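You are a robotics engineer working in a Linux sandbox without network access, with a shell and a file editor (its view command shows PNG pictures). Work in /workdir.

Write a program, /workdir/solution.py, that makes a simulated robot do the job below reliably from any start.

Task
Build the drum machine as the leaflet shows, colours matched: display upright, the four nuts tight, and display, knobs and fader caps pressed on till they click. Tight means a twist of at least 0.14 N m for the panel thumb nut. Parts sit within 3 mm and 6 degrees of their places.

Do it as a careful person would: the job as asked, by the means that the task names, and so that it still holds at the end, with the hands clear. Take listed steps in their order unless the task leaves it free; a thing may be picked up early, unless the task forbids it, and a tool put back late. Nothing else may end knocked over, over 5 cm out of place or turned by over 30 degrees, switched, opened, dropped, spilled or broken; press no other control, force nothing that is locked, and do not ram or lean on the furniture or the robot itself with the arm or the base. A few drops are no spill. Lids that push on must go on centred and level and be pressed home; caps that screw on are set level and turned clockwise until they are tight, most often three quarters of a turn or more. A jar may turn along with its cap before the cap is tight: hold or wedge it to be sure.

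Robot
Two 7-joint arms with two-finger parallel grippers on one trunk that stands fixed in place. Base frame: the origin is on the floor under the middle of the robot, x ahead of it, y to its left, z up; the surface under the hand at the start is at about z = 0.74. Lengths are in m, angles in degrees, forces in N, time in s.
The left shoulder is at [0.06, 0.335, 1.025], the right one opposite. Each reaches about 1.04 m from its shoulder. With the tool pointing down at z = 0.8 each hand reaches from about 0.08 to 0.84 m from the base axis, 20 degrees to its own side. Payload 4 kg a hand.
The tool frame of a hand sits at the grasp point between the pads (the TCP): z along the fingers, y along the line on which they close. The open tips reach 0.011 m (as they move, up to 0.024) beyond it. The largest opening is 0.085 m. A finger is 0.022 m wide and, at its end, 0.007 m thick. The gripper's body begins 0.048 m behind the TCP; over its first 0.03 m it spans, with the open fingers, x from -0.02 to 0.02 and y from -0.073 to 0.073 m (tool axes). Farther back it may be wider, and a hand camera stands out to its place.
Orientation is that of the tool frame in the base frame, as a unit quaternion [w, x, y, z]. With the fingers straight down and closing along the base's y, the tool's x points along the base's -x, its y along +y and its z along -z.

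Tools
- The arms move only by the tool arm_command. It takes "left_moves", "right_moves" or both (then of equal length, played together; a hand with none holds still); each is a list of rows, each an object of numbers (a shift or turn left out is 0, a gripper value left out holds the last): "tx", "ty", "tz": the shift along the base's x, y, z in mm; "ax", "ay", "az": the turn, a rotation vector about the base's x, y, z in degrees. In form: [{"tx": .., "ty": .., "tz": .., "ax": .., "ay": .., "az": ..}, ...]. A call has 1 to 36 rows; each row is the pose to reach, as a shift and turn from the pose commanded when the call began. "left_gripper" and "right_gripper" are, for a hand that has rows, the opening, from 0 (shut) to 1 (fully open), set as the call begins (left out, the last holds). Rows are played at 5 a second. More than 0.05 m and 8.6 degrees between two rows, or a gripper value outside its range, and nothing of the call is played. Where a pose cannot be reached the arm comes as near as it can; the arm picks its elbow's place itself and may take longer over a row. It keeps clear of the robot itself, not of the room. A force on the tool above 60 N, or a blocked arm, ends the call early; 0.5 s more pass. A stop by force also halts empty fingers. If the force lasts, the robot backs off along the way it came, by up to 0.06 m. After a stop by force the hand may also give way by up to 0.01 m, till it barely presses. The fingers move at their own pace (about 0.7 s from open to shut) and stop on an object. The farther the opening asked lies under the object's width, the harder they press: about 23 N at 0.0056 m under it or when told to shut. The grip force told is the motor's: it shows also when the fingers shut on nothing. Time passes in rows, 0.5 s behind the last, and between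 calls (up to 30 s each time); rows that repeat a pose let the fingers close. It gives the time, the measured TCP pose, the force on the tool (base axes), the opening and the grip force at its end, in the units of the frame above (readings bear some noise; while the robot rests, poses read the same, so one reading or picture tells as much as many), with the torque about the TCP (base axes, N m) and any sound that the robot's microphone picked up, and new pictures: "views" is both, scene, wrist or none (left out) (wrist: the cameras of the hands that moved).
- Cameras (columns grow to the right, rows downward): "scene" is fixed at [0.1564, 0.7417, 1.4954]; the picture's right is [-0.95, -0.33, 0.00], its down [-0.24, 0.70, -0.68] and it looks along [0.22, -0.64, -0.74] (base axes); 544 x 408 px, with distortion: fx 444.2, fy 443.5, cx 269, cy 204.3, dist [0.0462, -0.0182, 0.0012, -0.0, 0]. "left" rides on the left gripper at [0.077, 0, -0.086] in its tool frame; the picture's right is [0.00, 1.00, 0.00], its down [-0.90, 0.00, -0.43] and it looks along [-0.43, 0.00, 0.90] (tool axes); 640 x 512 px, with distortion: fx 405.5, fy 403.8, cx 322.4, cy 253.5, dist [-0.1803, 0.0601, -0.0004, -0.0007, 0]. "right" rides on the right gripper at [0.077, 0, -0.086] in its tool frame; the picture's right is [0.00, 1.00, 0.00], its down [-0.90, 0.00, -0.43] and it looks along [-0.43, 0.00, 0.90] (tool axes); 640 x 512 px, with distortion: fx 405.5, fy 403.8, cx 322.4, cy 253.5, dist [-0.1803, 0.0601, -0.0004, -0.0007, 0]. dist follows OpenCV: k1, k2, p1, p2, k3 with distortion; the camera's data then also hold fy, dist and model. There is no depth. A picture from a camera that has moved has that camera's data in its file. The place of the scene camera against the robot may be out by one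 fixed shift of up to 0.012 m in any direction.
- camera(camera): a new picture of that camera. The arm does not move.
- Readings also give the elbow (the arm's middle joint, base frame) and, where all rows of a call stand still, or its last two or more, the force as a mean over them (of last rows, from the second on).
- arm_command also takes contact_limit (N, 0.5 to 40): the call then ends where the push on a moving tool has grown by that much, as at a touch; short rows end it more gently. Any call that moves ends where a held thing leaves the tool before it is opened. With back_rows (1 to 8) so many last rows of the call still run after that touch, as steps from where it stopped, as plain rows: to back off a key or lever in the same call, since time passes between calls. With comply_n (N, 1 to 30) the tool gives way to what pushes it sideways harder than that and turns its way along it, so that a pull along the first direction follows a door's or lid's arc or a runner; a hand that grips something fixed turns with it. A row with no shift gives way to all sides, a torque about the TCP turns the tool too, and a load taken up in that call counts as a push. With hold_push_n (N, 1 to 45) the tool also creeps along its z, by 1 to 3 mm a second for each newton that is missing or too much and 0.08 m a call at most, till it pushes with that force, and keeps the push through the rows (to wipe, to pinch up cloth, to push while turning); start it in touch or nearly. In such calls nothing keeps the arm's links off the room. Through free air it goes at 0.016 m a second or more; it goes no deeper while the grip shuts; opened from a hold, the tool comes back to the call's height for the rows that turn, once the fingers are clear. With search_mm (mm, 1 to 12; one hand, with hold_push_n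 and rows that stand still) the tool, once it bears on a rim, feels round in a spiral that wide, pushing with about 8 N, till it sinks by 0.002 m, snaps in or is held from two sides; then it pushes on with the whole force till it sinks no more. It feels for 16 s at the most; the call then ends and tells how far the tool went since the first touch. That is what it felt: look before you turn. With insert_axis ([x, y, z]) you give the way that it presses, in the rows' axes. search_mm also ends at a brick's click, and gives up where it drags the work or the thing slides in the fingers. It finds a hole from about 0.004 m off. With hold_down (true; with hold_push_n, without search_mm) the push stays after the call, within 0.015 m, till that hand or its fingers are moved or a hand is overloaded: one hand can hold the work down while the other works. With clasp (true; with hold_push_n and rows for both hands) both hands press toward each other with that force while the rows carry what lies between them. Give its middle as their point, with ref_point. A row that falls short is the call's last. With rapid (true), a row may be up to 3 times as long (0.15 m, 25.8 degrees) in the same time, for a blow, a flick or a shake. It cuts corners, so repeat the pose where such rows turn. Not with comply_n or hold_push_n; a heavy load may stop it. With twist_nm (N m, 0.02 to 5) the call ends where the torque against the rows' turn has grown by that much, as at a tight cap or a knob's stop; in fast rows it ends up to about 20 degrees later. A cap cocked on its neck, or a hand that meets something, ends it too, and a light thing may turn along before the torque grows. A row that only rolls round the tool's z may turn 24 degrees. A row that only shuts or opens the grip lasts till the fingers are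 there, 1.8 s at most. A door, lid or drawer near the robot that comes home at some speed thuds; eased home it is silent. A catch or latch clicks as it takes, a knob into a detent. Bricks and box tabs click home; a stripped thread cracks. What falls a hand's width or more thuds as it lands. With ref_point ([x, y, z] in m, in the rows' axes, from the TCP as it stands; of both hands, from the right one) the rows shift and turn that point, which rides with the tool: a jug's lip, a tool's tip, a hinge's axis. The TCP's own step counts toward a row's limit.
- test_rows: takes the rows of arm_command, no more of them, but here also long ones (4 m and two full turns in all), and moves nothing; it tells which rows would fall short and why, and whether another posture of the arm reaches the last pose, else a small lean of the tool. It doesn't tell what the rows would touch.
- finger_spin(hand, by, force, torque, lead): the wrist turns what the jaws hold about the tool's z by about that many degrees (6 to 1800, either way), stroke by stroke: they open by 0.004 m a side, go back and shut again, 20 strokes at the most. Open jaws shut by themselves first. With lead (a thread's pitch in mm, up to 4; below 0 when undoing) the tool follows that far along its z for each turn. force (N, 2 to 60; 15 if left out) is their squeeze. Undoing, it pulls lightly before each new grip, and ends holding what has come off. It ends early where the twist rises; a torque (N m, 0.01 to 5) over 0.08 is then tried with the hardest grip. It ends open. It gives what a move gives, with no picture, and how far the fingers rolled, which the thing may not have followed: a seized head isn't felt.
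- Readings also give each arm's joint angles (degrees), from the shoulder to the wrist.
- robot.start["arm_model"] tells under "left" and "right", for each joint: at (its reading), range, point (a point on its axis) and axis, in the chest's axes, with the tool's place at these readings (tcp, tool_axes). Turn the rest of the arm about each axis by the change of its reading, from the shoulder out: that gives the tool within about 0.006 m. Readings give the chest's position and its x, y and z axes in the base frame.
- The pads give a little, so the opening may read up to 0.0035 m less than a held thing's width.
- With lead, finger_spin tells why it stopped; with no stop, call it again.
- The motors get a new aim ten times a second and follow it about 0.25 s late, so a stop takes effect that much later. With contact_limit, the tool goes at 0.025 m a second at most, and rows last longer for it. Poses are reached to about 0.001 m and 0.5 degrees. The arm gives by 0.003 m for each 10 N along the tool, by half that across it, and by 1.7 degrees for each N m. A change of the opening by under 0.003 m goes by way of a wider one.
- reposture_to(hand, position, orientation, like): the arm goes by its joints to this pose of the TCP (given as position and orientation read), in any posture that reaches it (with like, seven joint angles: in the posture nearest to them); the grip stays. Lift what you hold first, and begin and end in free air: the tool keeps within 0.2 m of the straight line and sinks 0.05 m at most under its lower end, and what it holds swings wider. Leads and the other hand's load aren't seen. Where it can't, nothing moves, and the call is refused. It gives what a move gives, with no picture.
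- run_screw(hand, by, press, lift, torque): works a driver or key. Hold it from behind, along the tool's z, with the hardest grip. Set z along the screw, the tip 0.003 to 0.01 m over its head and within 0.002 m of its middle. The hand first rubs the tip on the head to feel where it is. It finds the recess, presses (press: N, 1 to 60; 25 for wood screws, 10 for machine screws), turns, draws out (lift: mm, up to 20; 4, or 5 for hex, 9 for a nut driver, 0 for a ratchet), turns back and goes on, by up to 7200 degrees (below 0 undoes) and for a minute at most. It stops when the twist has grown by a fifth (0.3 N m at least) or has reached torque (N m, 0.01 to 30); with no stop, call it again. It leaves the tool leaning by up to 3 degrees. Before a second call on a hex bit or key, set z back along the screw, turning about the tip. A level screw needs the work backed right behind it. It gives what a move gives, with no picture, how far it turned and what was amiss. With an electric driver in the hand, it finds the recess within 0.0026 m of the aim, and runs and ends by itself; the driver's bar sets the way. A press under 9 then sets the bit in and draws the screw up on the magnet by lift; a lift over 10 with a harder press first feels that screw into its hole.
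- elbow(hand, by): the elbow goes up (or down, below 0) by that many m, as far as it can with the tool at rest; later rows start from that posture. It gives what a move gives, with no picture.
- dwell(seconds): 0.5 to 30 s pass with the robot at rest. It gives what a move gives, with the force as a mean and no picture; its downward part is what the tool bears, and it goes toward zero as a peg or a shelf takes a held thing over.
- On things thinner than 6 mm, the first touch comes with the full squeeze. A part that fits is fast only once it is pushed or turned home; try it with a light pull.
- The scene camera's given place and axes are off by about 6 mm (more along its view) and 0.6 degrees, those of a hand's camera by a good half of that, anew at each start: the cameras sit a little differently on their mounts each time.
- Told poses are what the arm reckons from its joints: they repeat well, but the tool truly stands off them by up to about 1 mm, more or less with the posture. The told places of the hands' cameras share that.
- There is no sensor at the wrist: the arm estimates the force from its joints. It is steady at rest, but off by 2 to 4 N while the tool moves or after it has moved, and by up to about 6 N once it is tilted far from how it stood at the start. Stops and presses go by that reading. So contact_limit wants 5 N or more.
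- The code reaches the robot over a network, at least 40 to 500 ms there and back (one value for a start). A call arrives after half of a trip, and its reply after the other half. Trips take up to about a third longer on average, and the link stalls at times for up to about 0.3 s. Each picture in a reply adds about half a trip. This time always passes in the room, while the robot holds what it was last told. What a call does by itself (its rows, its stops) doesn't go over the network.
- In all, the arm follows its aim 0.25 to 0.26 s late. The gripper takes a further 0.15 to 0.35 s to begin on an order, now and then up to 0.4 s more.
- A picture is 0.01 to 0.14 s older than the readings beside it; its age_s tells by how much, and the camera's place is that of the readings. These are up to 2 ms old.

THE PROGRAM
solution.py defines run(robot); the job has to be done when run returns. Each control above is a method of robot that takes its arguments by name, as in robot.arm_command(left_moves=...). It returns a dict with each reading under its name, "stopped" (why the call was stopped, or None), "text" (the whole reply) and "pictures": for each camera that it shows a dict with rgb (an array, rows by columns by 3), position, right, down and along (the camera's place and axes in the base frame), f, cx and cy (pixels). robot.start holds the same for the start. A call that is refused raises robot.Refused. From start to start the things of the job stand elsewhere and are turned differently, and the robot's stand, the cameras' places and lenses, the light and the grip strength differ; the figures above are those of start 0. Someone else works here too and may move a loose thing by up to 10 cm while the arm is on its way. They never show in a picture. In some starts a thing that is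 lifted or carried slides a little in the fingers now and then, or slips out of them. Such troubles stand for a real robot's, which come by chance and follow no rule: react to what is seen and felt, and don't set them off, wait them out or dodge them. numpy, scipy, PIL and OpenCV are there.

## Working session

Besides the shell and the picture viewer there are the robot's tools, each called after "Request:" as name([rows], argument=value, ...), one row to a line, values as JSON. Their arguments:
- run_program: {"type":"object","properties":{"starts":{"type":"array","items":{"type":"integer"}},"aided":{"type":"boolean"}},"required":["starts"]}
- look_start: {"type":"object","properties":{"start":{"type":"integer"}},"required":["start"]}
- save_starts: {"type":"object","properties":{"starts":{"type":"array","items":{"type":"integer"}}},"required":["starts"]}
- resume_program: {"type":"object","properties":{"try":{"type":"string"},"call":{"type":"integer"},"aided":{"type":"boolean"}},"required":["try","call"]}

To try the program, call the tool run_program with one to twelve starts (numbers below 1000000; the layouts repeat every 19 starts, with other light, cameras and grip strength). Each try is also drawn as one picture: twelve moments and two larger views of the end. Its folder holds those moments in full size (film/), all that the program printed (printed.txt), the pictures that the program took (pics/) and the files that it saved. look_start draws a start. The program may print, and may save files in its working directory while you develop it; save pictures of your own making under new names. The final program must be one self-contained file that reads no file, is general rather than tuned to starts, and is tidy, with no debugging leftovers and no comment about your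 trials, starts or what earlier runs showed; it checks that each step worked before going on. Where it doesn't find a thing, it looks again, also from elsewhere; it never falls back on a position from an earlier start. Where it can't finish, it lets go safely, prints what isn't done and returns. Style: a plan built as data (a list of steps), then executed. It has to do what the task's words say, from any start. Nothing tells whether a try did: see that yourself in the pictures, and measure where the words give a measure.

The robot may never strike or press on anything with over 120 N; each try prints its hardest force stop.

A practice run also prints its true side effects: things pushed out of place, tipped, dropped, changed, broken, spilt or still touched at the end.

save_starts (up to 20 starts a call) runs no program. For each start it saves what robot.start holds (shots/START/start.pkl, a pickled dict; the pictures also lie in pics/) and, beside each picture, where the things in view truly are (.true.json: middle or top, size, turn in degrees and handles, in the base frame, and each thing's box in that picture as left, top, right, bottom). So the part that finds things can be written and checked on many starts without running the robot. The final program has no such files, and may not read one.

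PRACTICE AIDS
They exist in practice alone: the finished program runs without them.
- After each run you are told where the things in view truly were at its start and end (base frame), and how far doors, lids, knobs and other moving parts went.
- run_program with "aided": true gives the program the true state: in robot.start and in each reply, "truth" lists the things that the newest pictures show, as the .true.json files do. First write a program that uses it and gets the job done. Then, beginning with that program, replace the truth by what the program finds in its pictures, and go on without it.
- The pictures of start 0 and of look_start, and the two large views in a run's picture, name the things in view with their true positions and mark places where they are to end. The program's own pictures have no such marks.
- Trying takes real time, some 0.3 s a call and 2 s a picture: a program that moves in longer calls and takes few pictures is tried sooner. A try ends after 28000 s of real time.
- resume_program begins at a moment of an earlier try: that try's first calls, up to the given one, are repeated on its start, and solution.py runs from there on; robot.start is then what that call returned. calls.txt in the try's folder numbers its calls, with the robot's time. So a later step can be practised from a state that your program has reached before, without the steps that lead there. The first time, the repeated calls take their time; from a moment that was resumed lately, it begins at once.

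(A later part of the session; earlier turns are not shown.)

Request:
run_program(starts=[122,123,124,125,126,127,128,129,130,131,132,133])

```text
start 122: the program ran to its end; ended at 1511 s after 470 calls; force stops 0; side effects: none; picture: runs/041_start122/film.png
truly, at the start (base frame, m): drum machine case middle [0.591, 0.126, 0.769], turned 88.0 degrees; drum circuit board middle [0.6, 0.43, 0.776], turned -90.0 degrees; red drum pad middle [0.358, 0.317, 0.757], turned 101.0 degrees; orange drum pad middle [0.336, 0.466, 0.75], turned -173.0 degrees; yellow drum pad middle [0.359, 0.396, 0.758], turned -91.0 degrees; red drum pad middle [0.372, 0.239, 0.759], turned 141.0 degrees; orange drum pad middle [0.439, 0.524, 0.759], turned 110.0 degrees; yellow drum pad middle [0.388, 0.172, 0.759], turned -11.0 degrees; drum machine panel middle [0.597, -0.15, 0.777], turned -90.0 degrees; tempo display middle [0.452, 0.145, 0.758], turned 72.0 degrees; panel thumb nut middle [0.489, 0.422, 0.755], turned -32.0 degrees; panel thumb nut middle [0.407, 0.391, 0.755], turned 20.0 degrees; panel thumb nut middle [0.4, 0.087, 0.755], turned -149.0 degrees; panel thumb nut middle [0.334, -0.101, 0.746], turned -65.0 degrees; red encoder knob middle [0.439, 0.016, 0.758], turned 150.0 degrees; yellow encoder knob middle [0.403, -0.264, 0.758], turned 97.0 degrees
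truly, at the end (base frame, m): drum machine case middle [0.589, 0.126, 0.769], turned 88.0 degrees; drum circuit board middle [0.589, 0.126, 0.776], turned 88.0 degrees; red drum pad middle [0.637, 0.053, 0.774], turned -2.0 degrees; orange drum pad middle [0.638, 0.097, 0.774], turned 178.0 degrees; yellow drum pad middle [0.639, 0.141, 0.774], turned -92.0 degrees; red drum pad middle [0.592, 0.055, 0.774], turned 178.0 degrees; orange drum pad middle [0.594, 0.098, 0.774], turned -2.0 degrees; yellow drum pad middle [0.595, 0.142, 0.774], turned -2.0 degrees; drum machine panel middle [0.589, 0.126, 0.791], turned 88.0 degrees; tempo display middle [0.545, 0.197, 0.773], turned 88.0 degrees; panel thumb nut middle [0.665, 0.236, 0.784], turned -95.0 degrees; panel thumb nut middle [0.521, 0.241, 0.784], turned -7.0 degrees; panel thumb nut middle [0.658, 0.012, 0.784], turned 152.0 degrees; panel thumb nut middle [0.514, 0.017, 0.784], turned -101.0 degrees; red encoder knob middle [0.54, 0.054, 0.788], turned 165.0 degrees; yellow encoder knob middle [0.541, 0.088, 0.788], turned 138.0 degrees
The drum machine is built.

start 123: the program ran to its end; ended at 558 s after 176 calls; force stops 0; side effects: none; picture: runs/041_start123/film.png
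truly, at the start (base frame, m): drum machine case middle [0.608, 0.144, 0.769], turned -90.0 degrees; drum circuit board middle [0.629, 0.434, 0.776], turned -90.0 degrees; red drum pad middle [0.404, 0.296, 0.759], turned 24.0 degrees; orange drum pad middle [0.517, 0.574, 0.758], turned 160.0 degrees; yellow drum pad middle [0.426, 0.544, 0.759], turned 129.0 degrees; red drum pad middle [0.397, 0.483, 0.759], turned 146.0 degrees; orange drum pad middle [0.336, 0.327, 0.75], turned 177.0 degrees; yellow drum pad middle [0.348, 0.048, 0.75], turned 69.0 degrees; drum machine panel middle [0.624, -0.146, 0.777], turned -90.0 degrees; tempo display middle [0.398, 0.114, 0.758], turned -171.0 degrees; panel thumb nut middle [0.355, 0.227, 0.746], turned 79.0 degrees; panel thumb nut middle [0.505, 0.435, 0.755], turned -100.0 degrees; panel thumb nut middle [0.417, 0.404, 0.755], turned 180.0 degrees; panel thumb nut middle [0.352, -0.114, 0.746], turned -47.0 degrees; red encoder knob middle [0.467, -0.188, 0.758], turned 38.0 degrees; yellow encoder knob middle [0.467, 0.014, 0.758], turned -172.0 degrees
truly, at the end (base frame, m): drum machine case middle [0.608, 0.144, 0.769], turned -90.0 degrees; drum circuit board middle [0.609, 0.144, 0.776], turned -90.0 degrees; red drum pad middle [0.603, 0.216, 0.774], turned 0.0 degrees; orange drum pad middle [0.603, 0.172, 0.774], turned 0.0 degrees; yellow drum pad middle [0.603, 0.128, 0.774], turned 0.0 degrees; red drum pad middle [0.559, 0.216, 0.774], turned 90.0 degrees; orange drum pad middle [0.559, 0.172, 0.774], turned 180.0 degrees; yellow drum pad middle [0.559, 0.128, 0.774], turned 90.0 degrees; drum machine panel middle [0.624, -0.146, 0.777], turned -90.0 degrees; tempo display middle [0.655, 0.075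, 0.772], turned -91.0 degrees; panel thumb nut middle [0.355, 0.227, 0.746], turned 79.0 degrees; panel thumb nut middle [0.505, 0.435, 0.755], turned -100.0 degrees; panel thumb nut middle [0.417, 0.404, 0.755], turned 180.0 degrees; panel thumb nut middle [0.352, -0.114, 0.746], turned -47.0 degrees; red encoder knob middle [0.467, -0.188, 0.758], turned 38.0 degrees; yellow encoder knob middle [0.467, 0.014, 0.758], turned -172.0 degrees
fit the panel: there is no way to bring the panel to its place
fit the panel: there is no way to bring the panel to its place
fit the panel: there is no way to bring the panel to its place
fit the panel: there is no way to bring the panel to its place
fit the panel: there is no way to bring the panel to its place
fit the panel: there is no way to bring the panel to its place
fit the panel: there is no way to bring the panel to its place
fit the panel: there is no way to bring the panel to its place
fit the panel: there is no way to bring the panel to its place
fit the panel: there is no way to bring the panel to its place
Not done: fit the panel; fit the rear left nut; fit the front left nut; fit the front right nut; fit the rear right nut; fit the red knob; fit the yellow knob; fit the green knob; fit the blue knob; fit the left fader cap; fit the middle fader cap; fit the right fader cap

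start 124: the program ran to its end; ended at 2050 s after 558 calls; force stops 0; side effects: none; picture: runs/041_start124/film.png
truly, at the start (base frame, m): drum machine case middle [0.68, -0.01, 0.769], turned -90.0 degrees; drum circuit board middle [0.7, 0.28, 0.776], turned -90.0 degrees; red drum pad middle [0.522, 0.179, 0.759], turned 115.0 degrees; orange drum pad middle [0.533, 0.115, 0.759], turned 111.0 degrees; yellow drum pad middle [0.452, 0.342, 0.756], turned -164.0 degrees; red drum pad middle [0.578, 0.356, 0.759], turned -4.0 degrees; orange drum pad middle [0.475, 0.275, 0.759], turned 91.0 degrees; yellow drum pad middle [0.479, 0.07, 0.759], turned -96.0 degrees; drum machine panel middle [0.697, -0.3, 0.777], turned -90.0 degrees; tempo display middle [0.453, 0.177, 0.754], turned 168.0 degrees; panel thumb nut middle [0.793, 0.059, 0.755], turned -114.0 degrees; panel thumb nut middle [0.804, 0.014, 0.749], turned -112.0 degrees; panel thumb nut middle [0.444, -0.229, 0.746], turned 175.0 degrees; panel thumb nut middle [0.47, 0.02, 0.755], turned -115.0 degrees; red encoder knob middle [0.472, -0.352, 0.758], turned 59.0 degrees; yellow encoder knob middle [0.521, -0.15, 0.758], turned 50.0 degrees
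truly, at the end (base frame, m): drum machine case middle [0.636, -0.01, 0.769], turned -91.0 degrees; drum circuit board middle [0.636, -0.01, 0.776], turned -91.0 degrees; red drum pad middle [0.587, 0.063, 0.774], turned 89.0 degrees; orange drum pad middle [0.631, 0.019, 0.774], turned 89.0 degrees; yellow drum pad middle [0.586, -0.025, 0.774], turned 179.0 degrees; red drum pad middle [0.631, 0.063, 0.774], turned -1.0 degrees; orange drum pad middle [0.587, 0.019, 0.774], turned 89.0 degrees; yellow drum pad middle [0.63, -0.025, 0.774], turned -91.0 degrees; drum machine panel middle [0.636, -0.01, 0.791], turned -91.0 degrees; tempo display middle [0.682, -0.079, 0.773], turned -91.0 degrees; panel thumb nut middle [0.709, 0.101, 0.784], turned -109.0 degrees; panel thumb nut middle [0.706, -0.123, 0.784], turned 131.0 degrees; panel thumb nut middle [0.562, -0.121, 0.784], turned 175.0 degrees; panel thumb nut middle [0.565, 0.103, 0.784], turned -149.0 degrees; red encoder knob middle [0.683, 0.064, 0.788], turned 101.0 degrees; yellow encoder knob middle [0.683, 0.03, 0.788], turned 127.0 degrees
fit the board: what the hand held has slipped out
fit the rear right nut: what the hand held has slipped out
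The drum machine is built.

start 125: the program ran to its end; ended at 1632 s after 466 calls; force stops 0; side effects: none; picture: runs/041_start125/film.png
truly, at the start (base frame, m): drum machine case middle [0.5, -0.014, 0.769], turned -89.0 degrees; drum circuit board middle [0.515, 0.276, 0.776], turned -89.0 degrees; red drum pad middle [0.348, 0.179, 0.759], turned -108.0 degrees; orange drum pad middle [0.329, 0.295, 0.759], turned -93.0 degrees; yellow drum pad middle [0.308, 0.406, 0.759], turned -154.0 degrees; red drum pad middle [0.248, 0.049, 0.75], turned -84.0 degrees; orange drum pad middle [0.4, 0.416, 0.758], turned -177.0 degrees; yellow drum pad middle [0.245, 0.278, 0.75], turned 148.0 degrees; drum machine panel middle [0.522, -0.304, 0.777], turned -89.0 degrees; tempo display middle [0.307, 0.116, 0.758], turned 117.0 degrees; panel thumb nut middle [0.304, -0.019, 0.755], turned -107.0 degrees; panel thumb nut middle [0.368, -0.354, 0.755], turned -9.0 degrees; panel thumb nut middle [0.312, -0.08, 0.755], turned 18.0 degrees; panel thumb nut middle [0.234, -0.186, 0.746], turned 18.0 degrees; red encoder knob middle [0.32, -0.278, 0.758], turned 124.0 degrees; yellow encoder knob middle [0.358, 0.0, 0.758], turned -70.0 degrees
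truly, at the end (base frame, m): drum machine case middle [0.5, -0.015, 0.769], turned -90.0 degrees; drum circuit board middle [0.5, -0.016, 0.776], turned -90.0 degrees; red drum pad middle [0.494, 0.056, 0.774], turned -90.0 degrees; orange drum pad middle [0.494, 0.012, 0.774], turned -90.0 degrees; yellow drum pad middle [0.45, -0.032, 0.774], turned -180.0 degrees; red drum pad middle [0.45, 0.056, 0.774], turned -180.0 degrees; orange drum pad middle [0.45, 0.012, 0.774], turned 90.0 degrees; yellow drum pad middle [0.495, -0.032, 0.774], turned 90.0 degrees; drum machine panel middle [0.5, -0.015, 0.791], turned -90.0 degrees; tempo display middle [0.547, -0.084, 0.772], turned -90.0 degrees; panel thumb nut middle [0.572, -0.127, 0.784], turned -152.0 degrees; panel thumb nut middle [0.428, -0.127, 0.784], turned -21.0 degrees; panel thumb nut middle [0.571, 0.097, 0.784], turned -40.0 degrees; panel thumb nut middle [0.427, 0.097, 0.784], turned 40.0 degrees; red encoder knob middle [0.546, 0.059, 0.788], turned 144.0 degrees; yellow encoder knob middle [0.546, 0.025, 0.788], turned -92.0 degrees
The drum machine is built.

start 126: the program ran to its end; ended at 1530 s after 462 calls; force stops 0; side effects: none; picture: runs/041_start126/film.png
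truly, at the start (base frame, m): drum machine case middle [0.642, 0.155, 0.769], turned -89.0 degrees; drum circuit board middle [0.656, 0.445, 0.776], turned -89.0 degrees; red drum pad middle [0.495, 0.544, 0.759], turned -69.0 degrees; orange drum pad middle [0.442, 0.201, 0.759], turned -143.0 degrees; yellow drum pad middle [0.41, 0.501, 0.756], turned -6.0 degrees; red drum pad middle [0.437, 0.399, 0.759], turned -55.0 degrees; orange drum pad middle [0.41, 0.566, 0.757], turned -56.0 degrees; yellow drum pad middle [0.534, 0.492, 0.759], turned 98.0 degrees; drum machine panel middle [0.665, -0.135, 0.777], turned -89.0 degrees; tempo display middle [0.394, 0.102, 0.749], turned -85.0 degrees; panel thumb nut middle [0.443, -0.07, 0.755], turned -67.0 degrees; panel thumb nut middle [0.38, -0.011, 0.746], turned 145.0 degrees; panel thumb nut middle [0.454, 0.077, 0.755], turned -154.0 degrees; panel thumb nut middle [0.389, 0.253, 0.746], turned 81.0 degrees; red encoder knob middle [0.438, -0.216, 0.758], turned 149.0 degrees; yellow encoder knob middle [0.52, 0.039, 0.758], turned -115.0 degrees
truly, at the end (base frame, m): drum machine case middle [0.627, 0.155, 0.769], turned -89.0 degrees; drum circuit board middle [0.628, 0.154, 0.776], turned -89.0 degrees; red drum pad middle [0.62, 0.226, 0.774], turned -89.0 degrees; orange drum pad middle [0.621, 0.182, 0.774], turned -179.0 degrees; yellow drum pad middle [0.578, 0.137, 0.774], turned -90.0 degrees; orange drum pad middle [0.577, 0.181, 0.774], turned -179.0 degrees; yellow drum pad middle [0.622, 0.138, 0.774], turned 1.0 degrees; drum machine panel middle [0.627, 0.154, 0.791], turned -89.0 degrees; tempo display middle [0.675, 0.086, 0.772], turned -89.0 degrees; panel thumb nut middle [0.557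, 0.041, 0.784], turned -78.0 degrees; panel thumb nut middle [0.701, 0.044, 0.784], turned 51.0 degrees; red encoder knob middle [0.672, 0.229, 0.788], turned -156.0 degrees; yellow encoder knob middle [0.673, 0.195, 0.788], turned -87.0 degrees; green encoder knob middle [0.674, 0.161, 0.788], turned 34.0 degrees; blue encoder knob middle [0.674, 0.127, 0.788], turned -131.0 degrees; fader cap middle [0.617, 0.086, 0.786], turned -89.0 degrees
make the case ready: the case is still too far away
The drum machine is built.

start 127: the program ran to its end; ended at 1464 s after 423 calls; force stops 0; side effects: none; picture: runs/041_start127/film.png
truly, at the start (base frame, m): drum machine case middle [0.58, -0.01, 0.769], turned -90.0 degrees; drum circuit board middle [0.6, 0.28, 0.776], turned -90.0 degrees; red drum pad middle [0.437, 0.078, 0.759], turned -100.0 degrees; orange drum pad middle [0.38, 0.125, 0.759], turned 42.0 degrees; yellow drum pad middle [0.442, 0.324, 0.759], turned -43.0 degrees; red drum pad middle [0.382, 0.203, 0.759], turned -26.0 degrees; orange drum pad middle [0.438, 0.381, 0.759], turned 163.0 degrees; yellow drum pad middle [0.41, 0.261, 0.759], turned -99.0 degrees; drum machine panel middle [0.597, -0.3, 0.777], turned -90.0 degrees; tempo display middle [0.353, 0.302, 0.754], turned -61.0 degrees; panel thumb nut middle [0.338, -0.033, 0.746], turned -104.0 degrees; panel thumb nut middle [0.328, 0.049, 0.746], turned 159.0 degrees; panel thumb nut middle [0.406, -0.337, 0.755], turned -97.0 degrees; panel thumb nut middle [0.483, -0.416, 0.755], turned 92.0 degrees; red encoder knob middle [0.439, -0.108, 0.758], turned 39.0 degrees; yellow encoder knob middle [0.392, -0.139, 0.758], turned -60.0 degrees
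truly, at the end (base frame, m): drum machine case middle [0.581, -0.009, 0.769], turned -90.0 degrees; red drum pad middle [0.576, 0.063, 0.774], turned -90.0 degrees; drum machine panel middle [0.582, -0.009, 0.791], turned -90.0 degrees; panel thumb nut middle [0.654, 0.103, 0.784], turned 151.0 degrees; red encoder knob middle [0.628, 0.065, 0.788], turned 30.0 degrees; yellow encoder knob middle [0.628, 0.031, 0.788], turned -47.0 degrees; green encoder knob middle [0.628, -0.003, 0.788], turned 179.0 degrees; fader cap middle [0.542, -0.056, 0.786], turned -90.0 degrees; fader cap middle [0.57, -0.077, 0.786], turned -90.0 degrees; fader cap middle [0.554, -0.098, 0.786], turned 90.0 degrees
The drum machine is built.

start 128: the program ran to its end; ended at 1660 s after 498 calls; force stops 0; side effects: none; picture: runs/041_start128/film.png
truly, at the start (base frame, m): drum machine case middle [0.53, 0.09, 0.769], turned -90.0 degrees; drum circuit board middle [0.55, 0.38, 0.776], turned -90.0 degrees; red drum pad middle [0.338, 0.268, 0.759], turned -141.0 degrees; orange drum pad middle [0.308, 0.462, 0.757], turned 167.0 degrees; yellow drum pad middle [0.28, 0.377, 0.75], turned 93.0 degrees; red drum pad middle [0.405, 0.268, 0.759], turned 165.0 degrees; orange drum pad middle [0.425, 0.484, 0.759], turned -120.0 degrees; yellow drum pad middle [0.318, 0.079, 0.759], turned -164.0 degrees; drum machine panel middle [0.547, -0.2, 0.777], turned -90.0 degrees; tempo display middle [0.334, 0.384, 0.758], turned 75.0 degrees; panel thumb nut middle [0.305, 0.317, 0.748], turned 124.0 degrees; panel thumb nut middle [0.377, 0.374, 0.755], turned -39.0 degrees; panel thumb nut middle [0.306, 0.196, 0.749], turned 56.0 degrees; panel thumb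 nut middle [0.286, -0.197, 0.746], turned -57.0 degrees; red encoder knob middle [0.324, 0.008, 0.758], turned -126.0 degrees; yellow encoder knob middle [0.42, 0.153, 0.758], turned 80.0 degrees
truly, at the end (base frame, m): drum machine case middle [0.531, 0.09, 0.769], turned -89.0 degrees; drum circuit board middle [0.531, 0.089, 0.776], turned -89.0 degrees; red drum pad middle [0.48, 0.16, 0.774], turned -89.0 degrees; orange drum pad middle [0.481, 0.116, 0.774], turned 91.0 degrees; yellow drum pad middle [0.481, 0.072, 0.774], turned 1.0 degrees; red drum pad middle [0.524, 0.161, 0.774], turned -179.0 degrees; orange drum pad middle [0.525, 0.117, 0.774], turned -179.0 degrees; yellow drum pad middle [0.525, 0.073, 0.774], turned -179.0 degrees; drum machine panel middle [0.531, 0.089, 0.791], turned -89.0 degrees; tempo display middle [0.578, 0.021, 0.772], turned -89.0 degrees; panel thumb nut middle [0.457, 0.201, 0.784], turned 53.0 degrees; panel thumb nut middle [0.46, -0.023, 0.784], turned -118.0 degrees; panel thumb nut middle [0.604, -0.022, 0.784], turned -98.0 degrees; panel thumb nut middle [0.601, 0.202, 0.784], turned -23.0 degrees; red encoder knob middle [0.576, 0.164, 0.788], turned -101.0 degrees; yellow encoder knob middle [0.576, 0.13, 0.788], turned 65.0 degrees
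fit the right fader cap: no fader cap of that colour is in sight
The drum machine is built.

start 129: the program ran to its end; ended at 1423 s after 456 calls; force stops 0; side effects: none; picture: runs/041_start129/film.png
truly, at the start (base frame, m): drum machine case middle [0.53, 0.09, 0.769], turned -90.0 degrees; drum circuit board middle [0.55, 0.38, 0.776], turned -90.0 degrees; red drum pad middle [0.395, 0.521, 0.758], turned 99.0 degrees; orange drum pad middle [0.29, 0.459, 0.75], turned -31.0 degrees; yellow drum pad middle [0.299, 0.319, 0.756], turned -125.0 degrees; red drum pad middle [0.409, 0.299, 0.759], turned -105.0 degrees; orange drum pad middle [0.306, 0.231, 0.757], turned 59.0 degrees; yellow drum pad middle [0.379, 0.147, 0.759], turned 95.0 degrees; drum machine panel middle [0.547, -0.2, 0.777], turned -90.0 degrees; tempo display middle [0.286, 0.374, 0.749], turned 9.0 degrees; panel thumb nut middle [0.327, -0.038, 0.755], turned 133.0 degrees; panel thumb nut middle [0.283, -0.103, 0.746], turned 13.0 degrees; panel thumb nut middle [0.379, -0.254, 0.755], turned 130.0 degrees; panel thumb nut middle [0.378, 0.1, 0.755], turned 129.0 degrees; red encoder knob middle [0.302, 0.015, 0.749], turned 163.0 degrees; yellow encoder knob middle [0.291, 0.111, 0.749], turned 72.0 degrees
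truly, at the end (base frame, m): drum machine case middle [0.53, 0.09, 0.769], turned -90.0 degrees; drum circuit board middle [0.531, 0.091, 0.776], turned -90.0 degrees; red drum pad middle [0.481, 0.162, 0.774], turned 0.0 degrees; orange drum pad middle [0.48, 0.118, 0.774], turned -90.0 degrees; yellow drum pad middle [0.481, 0.074, 0.774], turned -180.0 degrees; red drum pad middle [0.524, 0.162, 0.774], turned -90.0 degrees; orange drum pad middle [0.524, 0.118, 0.774], turned 0.0 degrees; yellow drum pad middle [0.525, 0.074, 0.774], turned 90.0 degrees; drum machine panel middle [0.53, 0.091, 0.791], turned -90.0 degrees; tempo display middle [0.577, 0.022, 0.772], turned -89.0 degrees; panel thumb nut middle [0.602, 0.203, 0.784], turned 132.0 degrees; panel thumb nut middle [0.458, 0.202, 0.784], turned 43.0 degrees; panel thumb nut middle [0.603, -0.021, 0.784], turned 134.0 degrees; panel thumb nut middle [0.459, -0.022, 0.784], turned 105.0 degrees; red encoder knob middle [0.576, 0.165, 0.788], turned -154.0 degrees; yellow encoder knob middle [0.576, 0.131, 0.788], turned -30.0 degrees
The drum machine is built.

start 130: the program ran to its end; ended at 1755 s after 529 calls; force stops 0; side effects: none; picture: runs/041_start130/film.png
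truly, at the start (base frame, m): drum machine case middle [0.541, -0.006, 0.769], turned -90.0 degrees; drum circuit board middle [0.563, 0.284, 0.776], turned -90.0 degrees; red drum pad middle [0.421, 0.038, 0.759], turned -103.0 degrees; orange drum pad middle [0.34, 0.339, 0.759], turned 154.0 degrees; yellow drum pad middle [0.318, 0.027, 0.757], turned -147.0 degrees; red drum pad middle [0.426, 0.208, 0.759], turned 137.0 degrees; orange drum pad middle [0.364, 0.472, 0.75], turned -66.0 degrees; yellow drum pad middle [0.433, 0.368, 0.759], turned -20.0 degrees; drum machine panel middle [0.556, -0.296, 0.777], turned -90.0 degrees; tempo display middle [0.289, 0.248, 0.749], turned 136.0 degrees; panel thumb nut middle [0.653, -0.106, 0.755], turned -38.0 degrees; panel thumb nut middle [0.332, -0.275, 0.755], turned -104.0 degrees; panel thumb nut middle [0.453, 0.157, 0.755], turned -8.0 degrees; panel thumb nut middle [0.425, 0.101, 0.755], turned -151.0 degrees; red encoder knob middle [0.292, -0.242, 0.749], turned -35.0 degrees; yellow encoder knob middle [0.43, -0.331, 0.758], turned 27.0 degrees
truly, at the end (base frame, m): drum machine case middle [0.54, -0.007, 0.769], turned -91.0 degrees; drum circuit board middle [0.54, -0.007, 0.776], turned -91.0 degrees; red drum pad middle [0.492, 0.066, 0.774], turned -91.0 degrees; orange drum pad middle [0.491, 0.022, 0.774], turned 89.0 degrees; yellow drum pad middle [0.49, -0.022, 0.774], turned -91.0 degrees; red drum pad middle [0.535, 0.065, 0.774], turned 89.0 degrees; orange drum pad middle [0.535, 0.021, 0.774], turned 179.0 degrees; yellow drum pad middle [0.534, -0.023, 0.774], turned -92.0 degrees; drum machine panel middle [0.541, -0.007, 0.791], turned -91.0 degrees; tempo display middle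 [0.585, -0.077, 0.772], turned -91.0 degrees; panel thumb nut middle [0.466, -0.118, 0.784], turned -66.0 degrees; panel thumb nut middle [0.61, -0.12, 0.784], turned -61.0 degrees; panel thumb nut middle [0.47, 0.106, 0.784], turned -32.0 degrees; panel thumb nut middle [0.614, 0.104, 0.784], turned -180.0 degrees; red encoder knob middle [0.588, 0.066, 0.788], turned -2.0 degrees; yellow encoder knob middle [0.587, 0.032, 0.788], turned 102.0 degrees
fit the front left nut: what the hand held has slipped out
fit the blue knob: the knob has slid in the fingers
fit the middle fader cap: what the hand held has slipped out
The drum machine is built.

start 131: the program ran to its end; ended at 1578 s after 509 calls; force stops 0; side effects: none; picture: runs/041_start131/film.png
truly, at the start (base frame, m): drum machine case middle [0.53, 0.09, 0.769], turned -90.0 degrees; drum circuit board middle [0.55, 0.38, 0.776], turned -90.0 degrees; red drum pad middle [0.349, 0.489, 0.759], turned 147.0 degrees; orange drum pad middle [0.413, 0.447, 0.759], turned 105.0 degrees; yellow drum pad middle [0.402, 0.138, 0.759], turned -138.0 degrees; red drum pad middle [0.331, 0.392, 0.759], turned -75.0 degrees; orange drum pad middle [0.289, 0.459, 0.75], turned 124.0 degrees; yellow drum pad middle [0.302, 0.138, 0.756], turned -51.0 degrees; drum machine panel middle [0.547, -0.2, 0.777], turned -90.0 degrees; tempo display middle [0.412, 0.521, 0.756], turned 107.0 degrees; panel thumb nut middle [0.299, 0.242, 0.746], turned -37.0 degrees; panel thumb nut middle [0.369, -0.174, 0.755], turned 46.0 degrees; panel thumb nut middle [0.357, -0.04, 0.755], turned -51.0 degrees; panel thumb nut middle [0.303, 0.194, 0.749], turned -153.0 degrees; red encoder knob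 middle [0.285, -0.042, 0.749], turned -50.0 degrees; yellow encoder knob middle [0.333, 0.05, 0.758], turned 43.0 degrees
truly, at the end (base frame, m): drum machine case middle [0.531, 0.091, 0.769], turned -90.0 degrees; drum circuit board middle [0.531, 0.091, 0.776], turned -90.0 degrees; red drum pad middle [0.481, 0.163, 0.774], turned 90.0 degrees; orange drum pad middle [0.525, 0.119, 0.774], turned 0.0 degrees; yellow drum pad middle [0.526, 0.075, 0.774], turned -180.0 degrees; red drum pad middle [0.525, 0.163, 0.774], turned -90.0 degrees; orange drum pad middle [0.482, 0.119, 0.774], turned 90.0 degrees; yellow drum pad middle [0.481, 0.075, 0.774], turned -89.0 degrees; drum machine panel middle [0.531, 0.091, 0.791], turned -90.0 degrees; tempo display middle [0.578, 0.022, 0.772], turned -90.0 degrees; panel thumb nut middle [0.603, 0.203, 0.784], turned -46.0 degrees; panel thumb nut middle [0.459, -0.021, 0.784], turned 17.0 degrees; panel thumb nut middle [0.459, 0.203, 0.784], turned -54.0 degrees; panel thumb nut middle [0.603, -0.021, 0.784], turned 83.0 degrees; red encoder knob middle [0.577, 0.165, 0.788], turned -9.0 degrees; yellow encoder knob middle [0.577, 0.131, 0.788], turned 89.0 degrees
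The drum machine is built.

start 132: the program ran to its end; ended at 1612 s after 483 calls; force stops 0; side effects: none; picture: runs/041_start132/film.png
truly, at the start (base frame, m): drum machine case middle [0.633, 0.038, 0.769], turned -90.0 degrees; drum circuit board middle [0.654, 0.328, 0.776], turned -90.0 degrees; red drum pad middle [0.504, 0.435, 0.759], turned -117.0 degrees; orange drum pad middle [0.464, 0.215, 0.759], turned -67.0 degrees; yellow drum pad middle [0.41, -0.022, 0.757], turned 146.0 degrees; red drum pad middle [0.441, 0.161, 0.759], turned 179.0 degrees; orange drum pad middle [0.441, 0.471, 0.757], turned 178.0 degrees; yellow drum pad middle [0.404, 0.297, 0.755], turned 10.0 degrees; drum machine panel middle [0.649, -0.252, 0.777], turned -90.0 degrees; tempo display middle [0.419, 0.098, 0.758], turned -61.0 degrees; panel thumb nut middle [0.513, 0.082, 0.755], turned -173.0 degrees; panel thumb nut middle [0.379, -0.09, 0.746], turned -142.0 degrees; panel thumb nut middle [0.525, 0.291, 0.755], turned 50.0 degrees; panel thumb nut middle [0.465, -0.27, 0.755], turned -129.0 degrees; red encoder knob middle [0.521, -0.331, 0.758], turned 30.0 degrees; yellow encoder knob middle [0.462, -0.098, 0.758], turned 114.0 degrees
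truly, at the end (base frame, m): drum machine case middle [0.633, 0.037, 0.769], turned -90.0 degrees; drum circuit board middle [0.634, 0.037, 0.776], turned -90.0 degrees; red drum pad middle [0.628, 0.109, 0.774], turned -180.0 degrees; orange drum pad middle [0.628, 0.065, 0.774], turned -90.0 degrees; yellow drum pad middle [0.628, 0.021, 0.774], turned -90.0 degrees; red drum pad middle [0.584, 0.109, 0.774], turned 180.0 degrees; orange drum pad middle [0.584, 0.065, 0.774], turned -180.0 degrees; yellow drum pad middle [0.584, 0.021, 0.774], turned 0.0 degrees; drum machine panel middle [0.634, 0.037, 0.791], turned -90.0 degrees; tempo display middle [0.68, -0.032, 0.772], turned -90.0 degrees; panel thumb nut middle [0.561, 0.15, 0.784], turned 160.0 degrees; panel thumb nut middle [0.705, 0.149, 0.784], turned -139.0 degrees; panel thumb nut middle [0.705, -0.075, 0.784], turned -19.0 degrees; panel thumb nut middle [0.561, -0.074, 0.784], turned -161.0 degrees; red encoder knob middle [0.68, 0.111, 0.788], turned 97.0 degrees; yellow encoder knob middle [0.68, 0.077, 0.788], turned 149.0 degrees
The drum machine is built.

start 133: the program ran to its end; ended at 1833 s after 549 calls; force stops 0; side effects: none; picture: runs/041_start133/film.png
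truly, at the start (base frame, m): drum machine case middle [0.53, 0.04, 0.769], turned -90.0 degrees; drum circuit board middle [0.55, 0.33, 0.776], turned -90.0 degrees; red drum pad middle [0.305, 0.448, 0.757], turned 159.0 degrees; orange drum pad middle [0.427, 0.221, 0.759], turned -16.0 degrees; yellow drum pad middle [0.431, 0.428, 0.759], turned 123.0 degrees; red drum pad middle [0.396, 0.153, 0.759], turned -38.0 degrees; orange drum pad middle [0.358, 0.288, 0.759], turned 57.0 degrees; yellow drum pad middle [0.303, 0.034, 0.756], turned -179.0 degrees; drum machine panel middle [0.547, -0.25, 0.777], turned -90.0 degrees; tempo display middle [0.322, 0.084, 0.758], turned -174.0 degrees; panel thumb nut middle [0.41, 0.053, 0.755], turned -147.0 degrees; panel thumb nut middle [0.657, 0.084, 0.749], turned -89.0 degrees; panel thumb nut middle [0.416, -0.091, 0.755], turned -123.0 degrees; panel thumb nut middle [0.281, -0.159, 0.746], turned 68.0 degrees; red encoder knob middle [0.343, -0.055, 0.758], turned 15.0 degrees; yellow encoder knob middle [0.395, -0.158, 0.758], turned 6.0 degrees
truly, at the end (base frame, m): drum machine case middle [0.531, 0.04, 0.769], turned -90.0 degrees; drum circuit board middle [0.532, 0.039, 0.776], turned -90.0 degrees; red drum pad middle [0.482, 0.111, 0.774], turned 180.0 degrees; orange drum pad middle [0.526, 0.067, 0.774], turned 0.0 degrees; yellow drum pad middle [0.526, 0.023, 0.774], turned 91.0 degrees; red drum pad middle [0.526, 0.111, 0.774], turned 0.0 degrees; orange drum pad middle [0.482, 0.067, 0.774], turned 1.0 degrees; yellow drum pad middle [0.482, 0.023, 0.774], turned -90.0 degrees; drum machine panel middle [0.531, 0.039, 0.791], turned -90.0 degrees; tempo display middle [0.578, -0.03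, 0.772], turned -90.0 degrees; panel thumb nut middle [0.459, 0.152, 0.784], turned -165.0 degrees; panel thumb nut middle [0.603, -0.073, 0.784], turned 156.0 degrees; panel thumb nut middle [0.603, 0.151, 0.784], turned -130.0 degrees; panel thumb nut middle [0.459, -0.072, 0.784], turned -92.0 degrees; red encoder knob middle [0.578, 0.113, 0.788], turned 46.0 degrees; yellow encoder knob middle [0.578, 0.079, 0.788], turned 38.0 degrees
fit the front right nut: what the hand held has slipped out
The drum machine is built.
```

```bash
cd /workdir; cat src/70_grips.py src/45_relief.py
```

```text
# ---------------------------------------------------------------- choosing hand and grip

STANDOFF, HOVER = 0.05, 0.032       # how far off the hand looks before it takes a thing, and before it seats one
SPARE, TIGHT_SPARE = 0.008, 0.0045  # how much wider than the thing the jaws stand
LEAST_ROOM, LONGEST_DROP = 0.0008, 0.0045
STEEPEST, MOST_LEAN = 56, 10        # how far the hand may lean with a small part, and with board or panel
HOLDS = [(depth * MM, slide * MM) for depth in (5, 3, 1.5, -1) for slide in (0, 3, -3, 6, -6)]


@dataclass(eq=False)
class Grip:
    pose: np.ndarray        # of the tool, in the thing's frame
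    width: float            # between the jaws when they hold
    span: float             # of all that they have to pass
    cost: float = 0.0


@dataclass
class Visit:
    """The hand at one pose."""
    cost: float
    opening: float
    roll: float


@dataclass
class Move:
    thing: Thing
    arm: Arm
    grip: Grip
    take: Visit
    give: Visit
    goal: np.ndarray
    seating: bool
    lifted: bool = False

    def holds_at(self, width):
        least = max(0.0012, self.grip.width - 0.003) if self.seating else 0.008
        return least < width < self.grip.span + 0.002

    @property
    def cost(self):
        rolling = abs(self.take.roll - self.arm.joints[6]) + abs(self.give.roll - self.take.roll)
        return self.grip.cost + self.take.cost + self.give.cost + rolling / 300


@cache
def square_grips(kind):
    """The grips from above with which a thing can go into its place. Board and panel allow a lean, which adds to the reach."""
    ways = [(0, 0.0)] + [(0, 0.0025)] * (kind in SMALL_KINDS)
    ways += [(lean, 0.011 * np.sin(np.radians(abs(lean))) - 0.0008) for lean in (5, -5, MOST_LEAN, -MOST_LEAN) if kind in RAILS]
    best = next(iter(kind.grips.values()))
    return [Grip(frame(turn(Z, spin) @ DOWN @ turn(Y, lean), np.array(kind.tips) * MM + Z * lift) @ shift(z=-tip_reach(width)),
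                 width, width, 600 * lift + 0.13 * abs(lean) + (width != best))
            for spin, width in kind.grips.items() for lean, lift in ways]


@cache
def slanted_holds(kind, upward):
    """Ways to hold a small part and lay it flat, with its z up (1), level (0) or down (-1).

    Each is the tool's rotation in the part's frame, the width between the jaws, and the part's rotation as it then lies.
    """
    jaws = [(turn(Z, spin) @ DOWN, width) for spin, width in kind.grips.items()]
    jaws += [(turn(X, side) @ DOWN, kind.size[2]) for side in (-90, 90)]
    found = []
    for (base, width), quarter in itertools.product(jaws, range(0, 360, 90)):
        lying = DOWN @ turn(Y, quarter) @ base.T
        if round(lying[2, 2]) == upward:
            found += [(base @ turn(Y, lean - quarter), width, lying) for lean in np.arange(-45, 53, 7.5)]
    return found


def rough_holds(kind, pose):
    """Ways to hold a small part from above however it lies, across each of its narrowest widths."""
    lying, found = pose[:3, :3], []
    for lean in (0, 15, -15, 30, -30, 45, -45):
        rots = [lying.T @ downward(np.zeros(3), yaw, lean)[:3, :3] for yaw in range(0, 360, 15)]
        widths = [np.ptp(kind.shape.corners @ rot[:, 1]) for rot in rots]
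        found += [(rot, width, lying) for rot, width in zip(rots, widths) if width < min(widths) + 0.009]
    return sorted(found, key=lambda hold: round(hold[1], 3))


def slanted_grips(kind, rot, width, lying):
    """Grips in this direction, the deepest first, each with the part's pose over the spot where it is let go.

    The fingers keep off a flange, or else take a good length of it.
    """
    corners = kind.shape.corners
    across = corners @ rot[:, 1]
    centre = kind.core + rot[:, 1] * ((across.max() + across.min()) / 2 - kind.core @ rot[:, 1])
    flange = kind.shape.points[np.abs((kind.shape.points - centre) @ rot[:, 1]) > width / 2 + 0.0015]
    laid = frame(lying, -lying @ kind.middle)
    foot = carry(laid, corners)[:, 2].min()
    for depth, slide in HOLDS:
        grip = Grip(frame(rot, centre + rot @ [slide, 0, depth - tip_reach(width)]), width, np.ptp(across))
        x, _, z = carry(inverse(grip.pose), flange).T
        inside = np.minimum(0.011 - np.abs(x), tip_reach(width) - z)
        tips = carry(laid @ grip.pose, finger_skins(round(width / MM))[0])[:, 2].min()
        drop = max(0.0005, foot - tips + 1.5 * LEAST_ROOM)
        if drop < LONGEST_DROP and ((inside < -0.0008).all() or (inside > 0.001).mean() > 0.3):
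            yield grip, shift(z=drop - foot) @ laid


def lean_of(tool):
    return 180 - tilt(tool)


class Planner:
    """Plans the way of one thing to its place, by way of stops on the mat where no single grip will do.

    It makes no stop at points for which `reserved` is true. A bold one leaves no room to spare round the fingers,
    and tries again what has failed.
    """

    def __init__(self, rig, thing, reserved=None, bold=False):
        self.rig, self.thing, self.kind = rig, thing, thing.kind
        self.reserved, self.bold, self.least = reserved, bold, 0.0 if bold else LEAST_ROOM
        self.relief, self.rooms, self.visits = Relief(rig.bench, thing, bold), {}, {}

    def room(self, tool, grip):
        """How much the jaws can stand wider than the thing on the way to this pose, or None."""
        if self.relief.clearance(tool, grip.width) > self.least:
            for spare in (SPARE + 0.006, SPARE, TIGHT_SPARE):
                if all(self.relief.clearance(tool @ shift(z=-back), grip.span + spare) > self.least for back in (0, 0.012, 0.028)):
                    return spare
        return None

    def judge(self, arm, tool, grip, back, key):
        poses = tool, tool @ shift(z=-back), shift(z=HOVER) @ tool
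        if lean_of(tool) > STEEPEST or not all(map(arm.reaches, poses)):
            return None
        failures = sum(np.less(gap(tool, other), (0.008, 25)).all() for other in self.rig.shunned)
        if failures > 1 and not self.bold:
            return None
        if key not in self.rooms:
            self.rooms[key] = self.room(tool, grip)
        spare = self.rooms[key]
        postures = [arm.posture(pose, 3) for pose in poses] if spare else [None]
        if any(joints is None for joints in postures):
            return None
        cost = 0.5 * (spare <= SPARE) + (spare < SPARE) + 2 * (not all(map(arm.is_plain, postures))) + 0.4 * (arm in self.rig.parked)
        cost += 25 * max(0.0, abs(arm.stretch(tool) - 0.49) - 0.19)
        return Visit(cost + 3 * failures, grip.span + min(spare, SPARE), postures[0][6])

    def visit(self, arm, tool, grip, back):
        """What it takes to bring the hand to this pose from that far back, or None if that can't be done."""
        key = (np.round(tool, 4) + 0.0).tobytes(), grip.width, grip.span
        if (arm, key) not in self.visits:
            self.visits[arm, key] = self.judge(arm, tool, grip, back, key)
        return self.visits[arm, key]

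    def direct(self, pose, seat):
        """The easiest move from this pose right into the seat, or None."""
        goals = [seat @ frame(turn(Z, spin)) for spin in self.kind.turns or range(0, 360, 30)]
        moves = []
        for arm, grip in itertools.product(self.rig.arms, square_grips(self.kind)):
            take = self.visit(arm, pose @ grip.pose, grip, STANDOFF)
            for goal in goals if take else ():
                give = self.visit(arm, goal @ shift(z=self.kind.rest) @ grip.pose, grip, HOVER)
                if give:
                    moves.append(Move(self.thing, arm, grip, take, give, goal, True))
        return min(moves, key=lambda move: move.cost, default=None)

    @cached_property
    def spots(self):
        """Free places on the mat; the roomy ones near the part and near the robot's middle come first."""
        bench = self.rig.bench
        points = lattice(*AREA, 0.004) + Z * bench.mat.pose[2, 3]
        bare = np.abs(self.relief.under(points, self.relief.close) - points[..., 2]) < 0.0005
        if self.reserved:
            bare &= ~self.reserved(points)
        room = 0.004 * cv2.distanceTransform(bare.astype(np.uint8), cv2.DIST_L2, 5)
        wanted = (self.thing.place + 2 * np.array([0.40, 0.0, points[0, 0, 2]])) / 3
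        merit = np.where(room > 0.024, 12 * np.minimum(room, 0.045) - np.linalg.norm(points - wanted, axis=-1), -np.inf)
        found = []
        while len(found) < 6 and merit.max() > -np.inf:
            found.append(points.reshape(-1, 3)[merit.argmax()])
            merit[np.linalg.norm(points - found[-1], axis=-1) < 0.07] = -np.inf
        return found

    def takes(self, pose, hold):
        """The deepest grip of this hold for which there is room, the part's pose as it is let go, and the hands that can."""
        for grip, laid in slanted_grips(self.kind, *hold):
            tool = pose @ grip.pose
            if not any(arm.reaches(tool) for arm in self.rig.arms):
                break
            visits = [(arm, self.visit(arm, tool, grip, STANDOFF)) for arm in self.rig.arms]
            found = [(arm, grip, visit, laid) for arm, visit in visits if visit]
            if found:
                return found
        return []

    def detours(self, pose, holds):
        """Hold by hold, the gentlest first, and spot by spot: the moves that lay the part there, the easiest first."""
        def hardship(hold):
            rot, _, lying = hold
            taken = pose[:3, :3] @ rot
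            if lean_of(taken) > STEEPEST or abs(taken[2, 1]) > 0.5:
                return np.inf
            spoilt = sum(gap(frame(taken, pose[:3, 3]), other)[1] < 25 for other in failed)
            return round(max(lean_of(taken), lean_of(lying @ rot)) / 30 + 4 * abs(taken[2, 1]) + 0.5 * abs(rot[2, 1]) + spoilt, 2)

        failed = [other for other in self.rig.shunned if gap(other, pose)[0] < 0.04]
        rated = [(hardship(hold), hold) for hold in holds]
        for _, hold in sorted((pair for pair in rated if pair[0] < np.inf), key=lambda pair: pair[0]):
            takes = self.takes(pose, hold)
            for spot in self.spots if takes else ():
                moves = []
                for (arm, grip, take, laid), yaw in itertools.product(takes, range(0, 360, 30)):
                    goal = frame(turn(Z, yaw), spot) @ laid
                    moves.append(Move(self.thing, arm, grip, take, self.visit(arm, goal @ grip.pose, grip, STANDOFF), goal, False))
                if any(move.give for move in moves):
                    yield sorted((move for move in moves if move.give), key=lambda move: move.cost)

    def landed(self, move):
        """The part's pose once it has been let go over the mat."""
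        return shift(z=self.rig.bench.mat.pose[2, 3] - carry(move.goal, self.kind.shape.corners)[:, 2].min()) @ move.goal

    def righting(self, pose, seat):
        """A move that stands the part upright, at a spot from which it can go right into the seat; or None."""
        choices = itertools.islice(self.detours(pose, slanted_holds(self.kind, 1)), 12)
        return next((moves[0] for moves in choices if self.direct(self.landed(moves[0]), seat)), None)

    def tipping(self, pose, seat):
        """A move that lays the part on its side, turned so that it is easy to stand upright from there; or None."""
        for moves in itertools.islice(self.detours(pose, slanted_holds(self.kind, 0)), 8):
            pairs = [(move, self.righting(self.landed(move), seat)) for move in moves]
            if any(second for _, second in pairs):
                return min((pair for pair in pairs if pair[1]), key=lambda pair: pair[0].cost + 2 * pair[1].cost)[0]
        return None

    def removal(self):
        """A move that takes the part to a free spot, as nearly as it lies as may be; or None."""
        pose = self.thing.pose
        ways = [slanted_holds(self.kind, upward) for upward in sorted((1, 0, -1), key=lambda upward: abs(upward - pose[2, 2]))]
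        return next((moves[0] for holds in [*ways, rough_holds(self.kind, pose)] for moves in self.detours(pose, holds)), None)

    def refuge(self, move):
        """Where to set down the thing that is in the hand: on a free spot, or else where it came from."""
        goals, laid = [], np.eye(4)
        if not move.seating:
            goals, laid = [move.goal], shift(*-carry(move.goal, self.kind.middle)[:2], -self.rig.bench.mat.pose[2, 3]) @ move.goal
        if self.kind in SMALL_KINDS:
            goals += [frame(turn(Z, yaw), spot) @ laid for spot in self.spots for yaw in range(0, 360, 30)]
        return next((goal for goal in goals if self.visit(move.arm, goal @ move.grip.pose, move.grip, STANDOFF)), self.thing.pose)

    def can_seat(self, seat):
        """Whether there is room at the seat for a hand with the thing."""
        return self.direct(seat @ shift(z=self.kind.rest), seat) is not None

    def next_move(self, seat):
        """The first move of the way to the seat with the fewest stops, or None."""
        pose = self.thing.pose
        move = self.direct(pose, seat)
        if move is None and self.kind in SMALL_KINDS and self.can_seat(seat):
            return self.righting(pose, seat) or self.tipping(pose, seat) or self.removal()
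        return move


# ---------------------------------------------------------------- room for the hand

class Relief:
    """The height of all that is known, seen from above, with a cell for each mm."""

    def __init__(self, bench, without=None, bold=False):
        size = tuple(((AREA[1] - AREA[0]) / MM).round().astype(int)[::-1])
        slope = 2 * bench.STEP * cv2.distanceTransform(bench.clutter.astype(np.uint8), cv2.DIST_L2, 3)
        self.heights = bench.table + cv2.resize(np.where(bench.clutter, np.minimum(0.02 + slope, 0.3), 0), size).astype(np.float32)
        things = [*bench.rests.values(), *bench.known(without)]
        bodies = [carry(thing.pose, solid.corners) for thing in things for solid in thing.kind.shape.solids]
        bodies.append(carry(bench.mat.pose, at_height(MAT_RIM, 0)))
        for part in bench.parts:
            if part.kind is None and part is not without:
                bodies.append(at_height(circle(1.3 * part.breadth / MM + 4), 14) + part.place)
        for corners in sorted(bodies, key=lambda corners: corners[:, 2].max()):
            outline = cv2.convexHull((16 * (corners[:, 1::-1] - AREA[0, ::-1]) / MM).astype(np.int32))
            cv2.fillConvexPoly(self.heights, outline, float(corners[:, 2].max()), shift=4)
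        self.close = (cv2.erode if bold else cv2.dilate)(self.heights, disc(3))
        self.wide = cv2.dilate(self.heights, disc(7 if bold else 15))

    def under(self, points, heights):
        cells = np.clip(((points[..., :2] - AREA[0]) / MM).round().astype(int), 0, np.array(heights.shape) - 1)
        return heights[cells[..., 0], cells[..., 1]]

    def clearance(self, tool, width):
        """How far the hand stays over everything at this pose and opening."""
        fingers, body = (carry(tool, points) for points in finger_skins(round(width / MM)))
        return min((fingers[:, 2] - self.under(fingers, self.close)).min(), (body[:, 2] - self.under(body, self.wide)).min() - 0.004)
```

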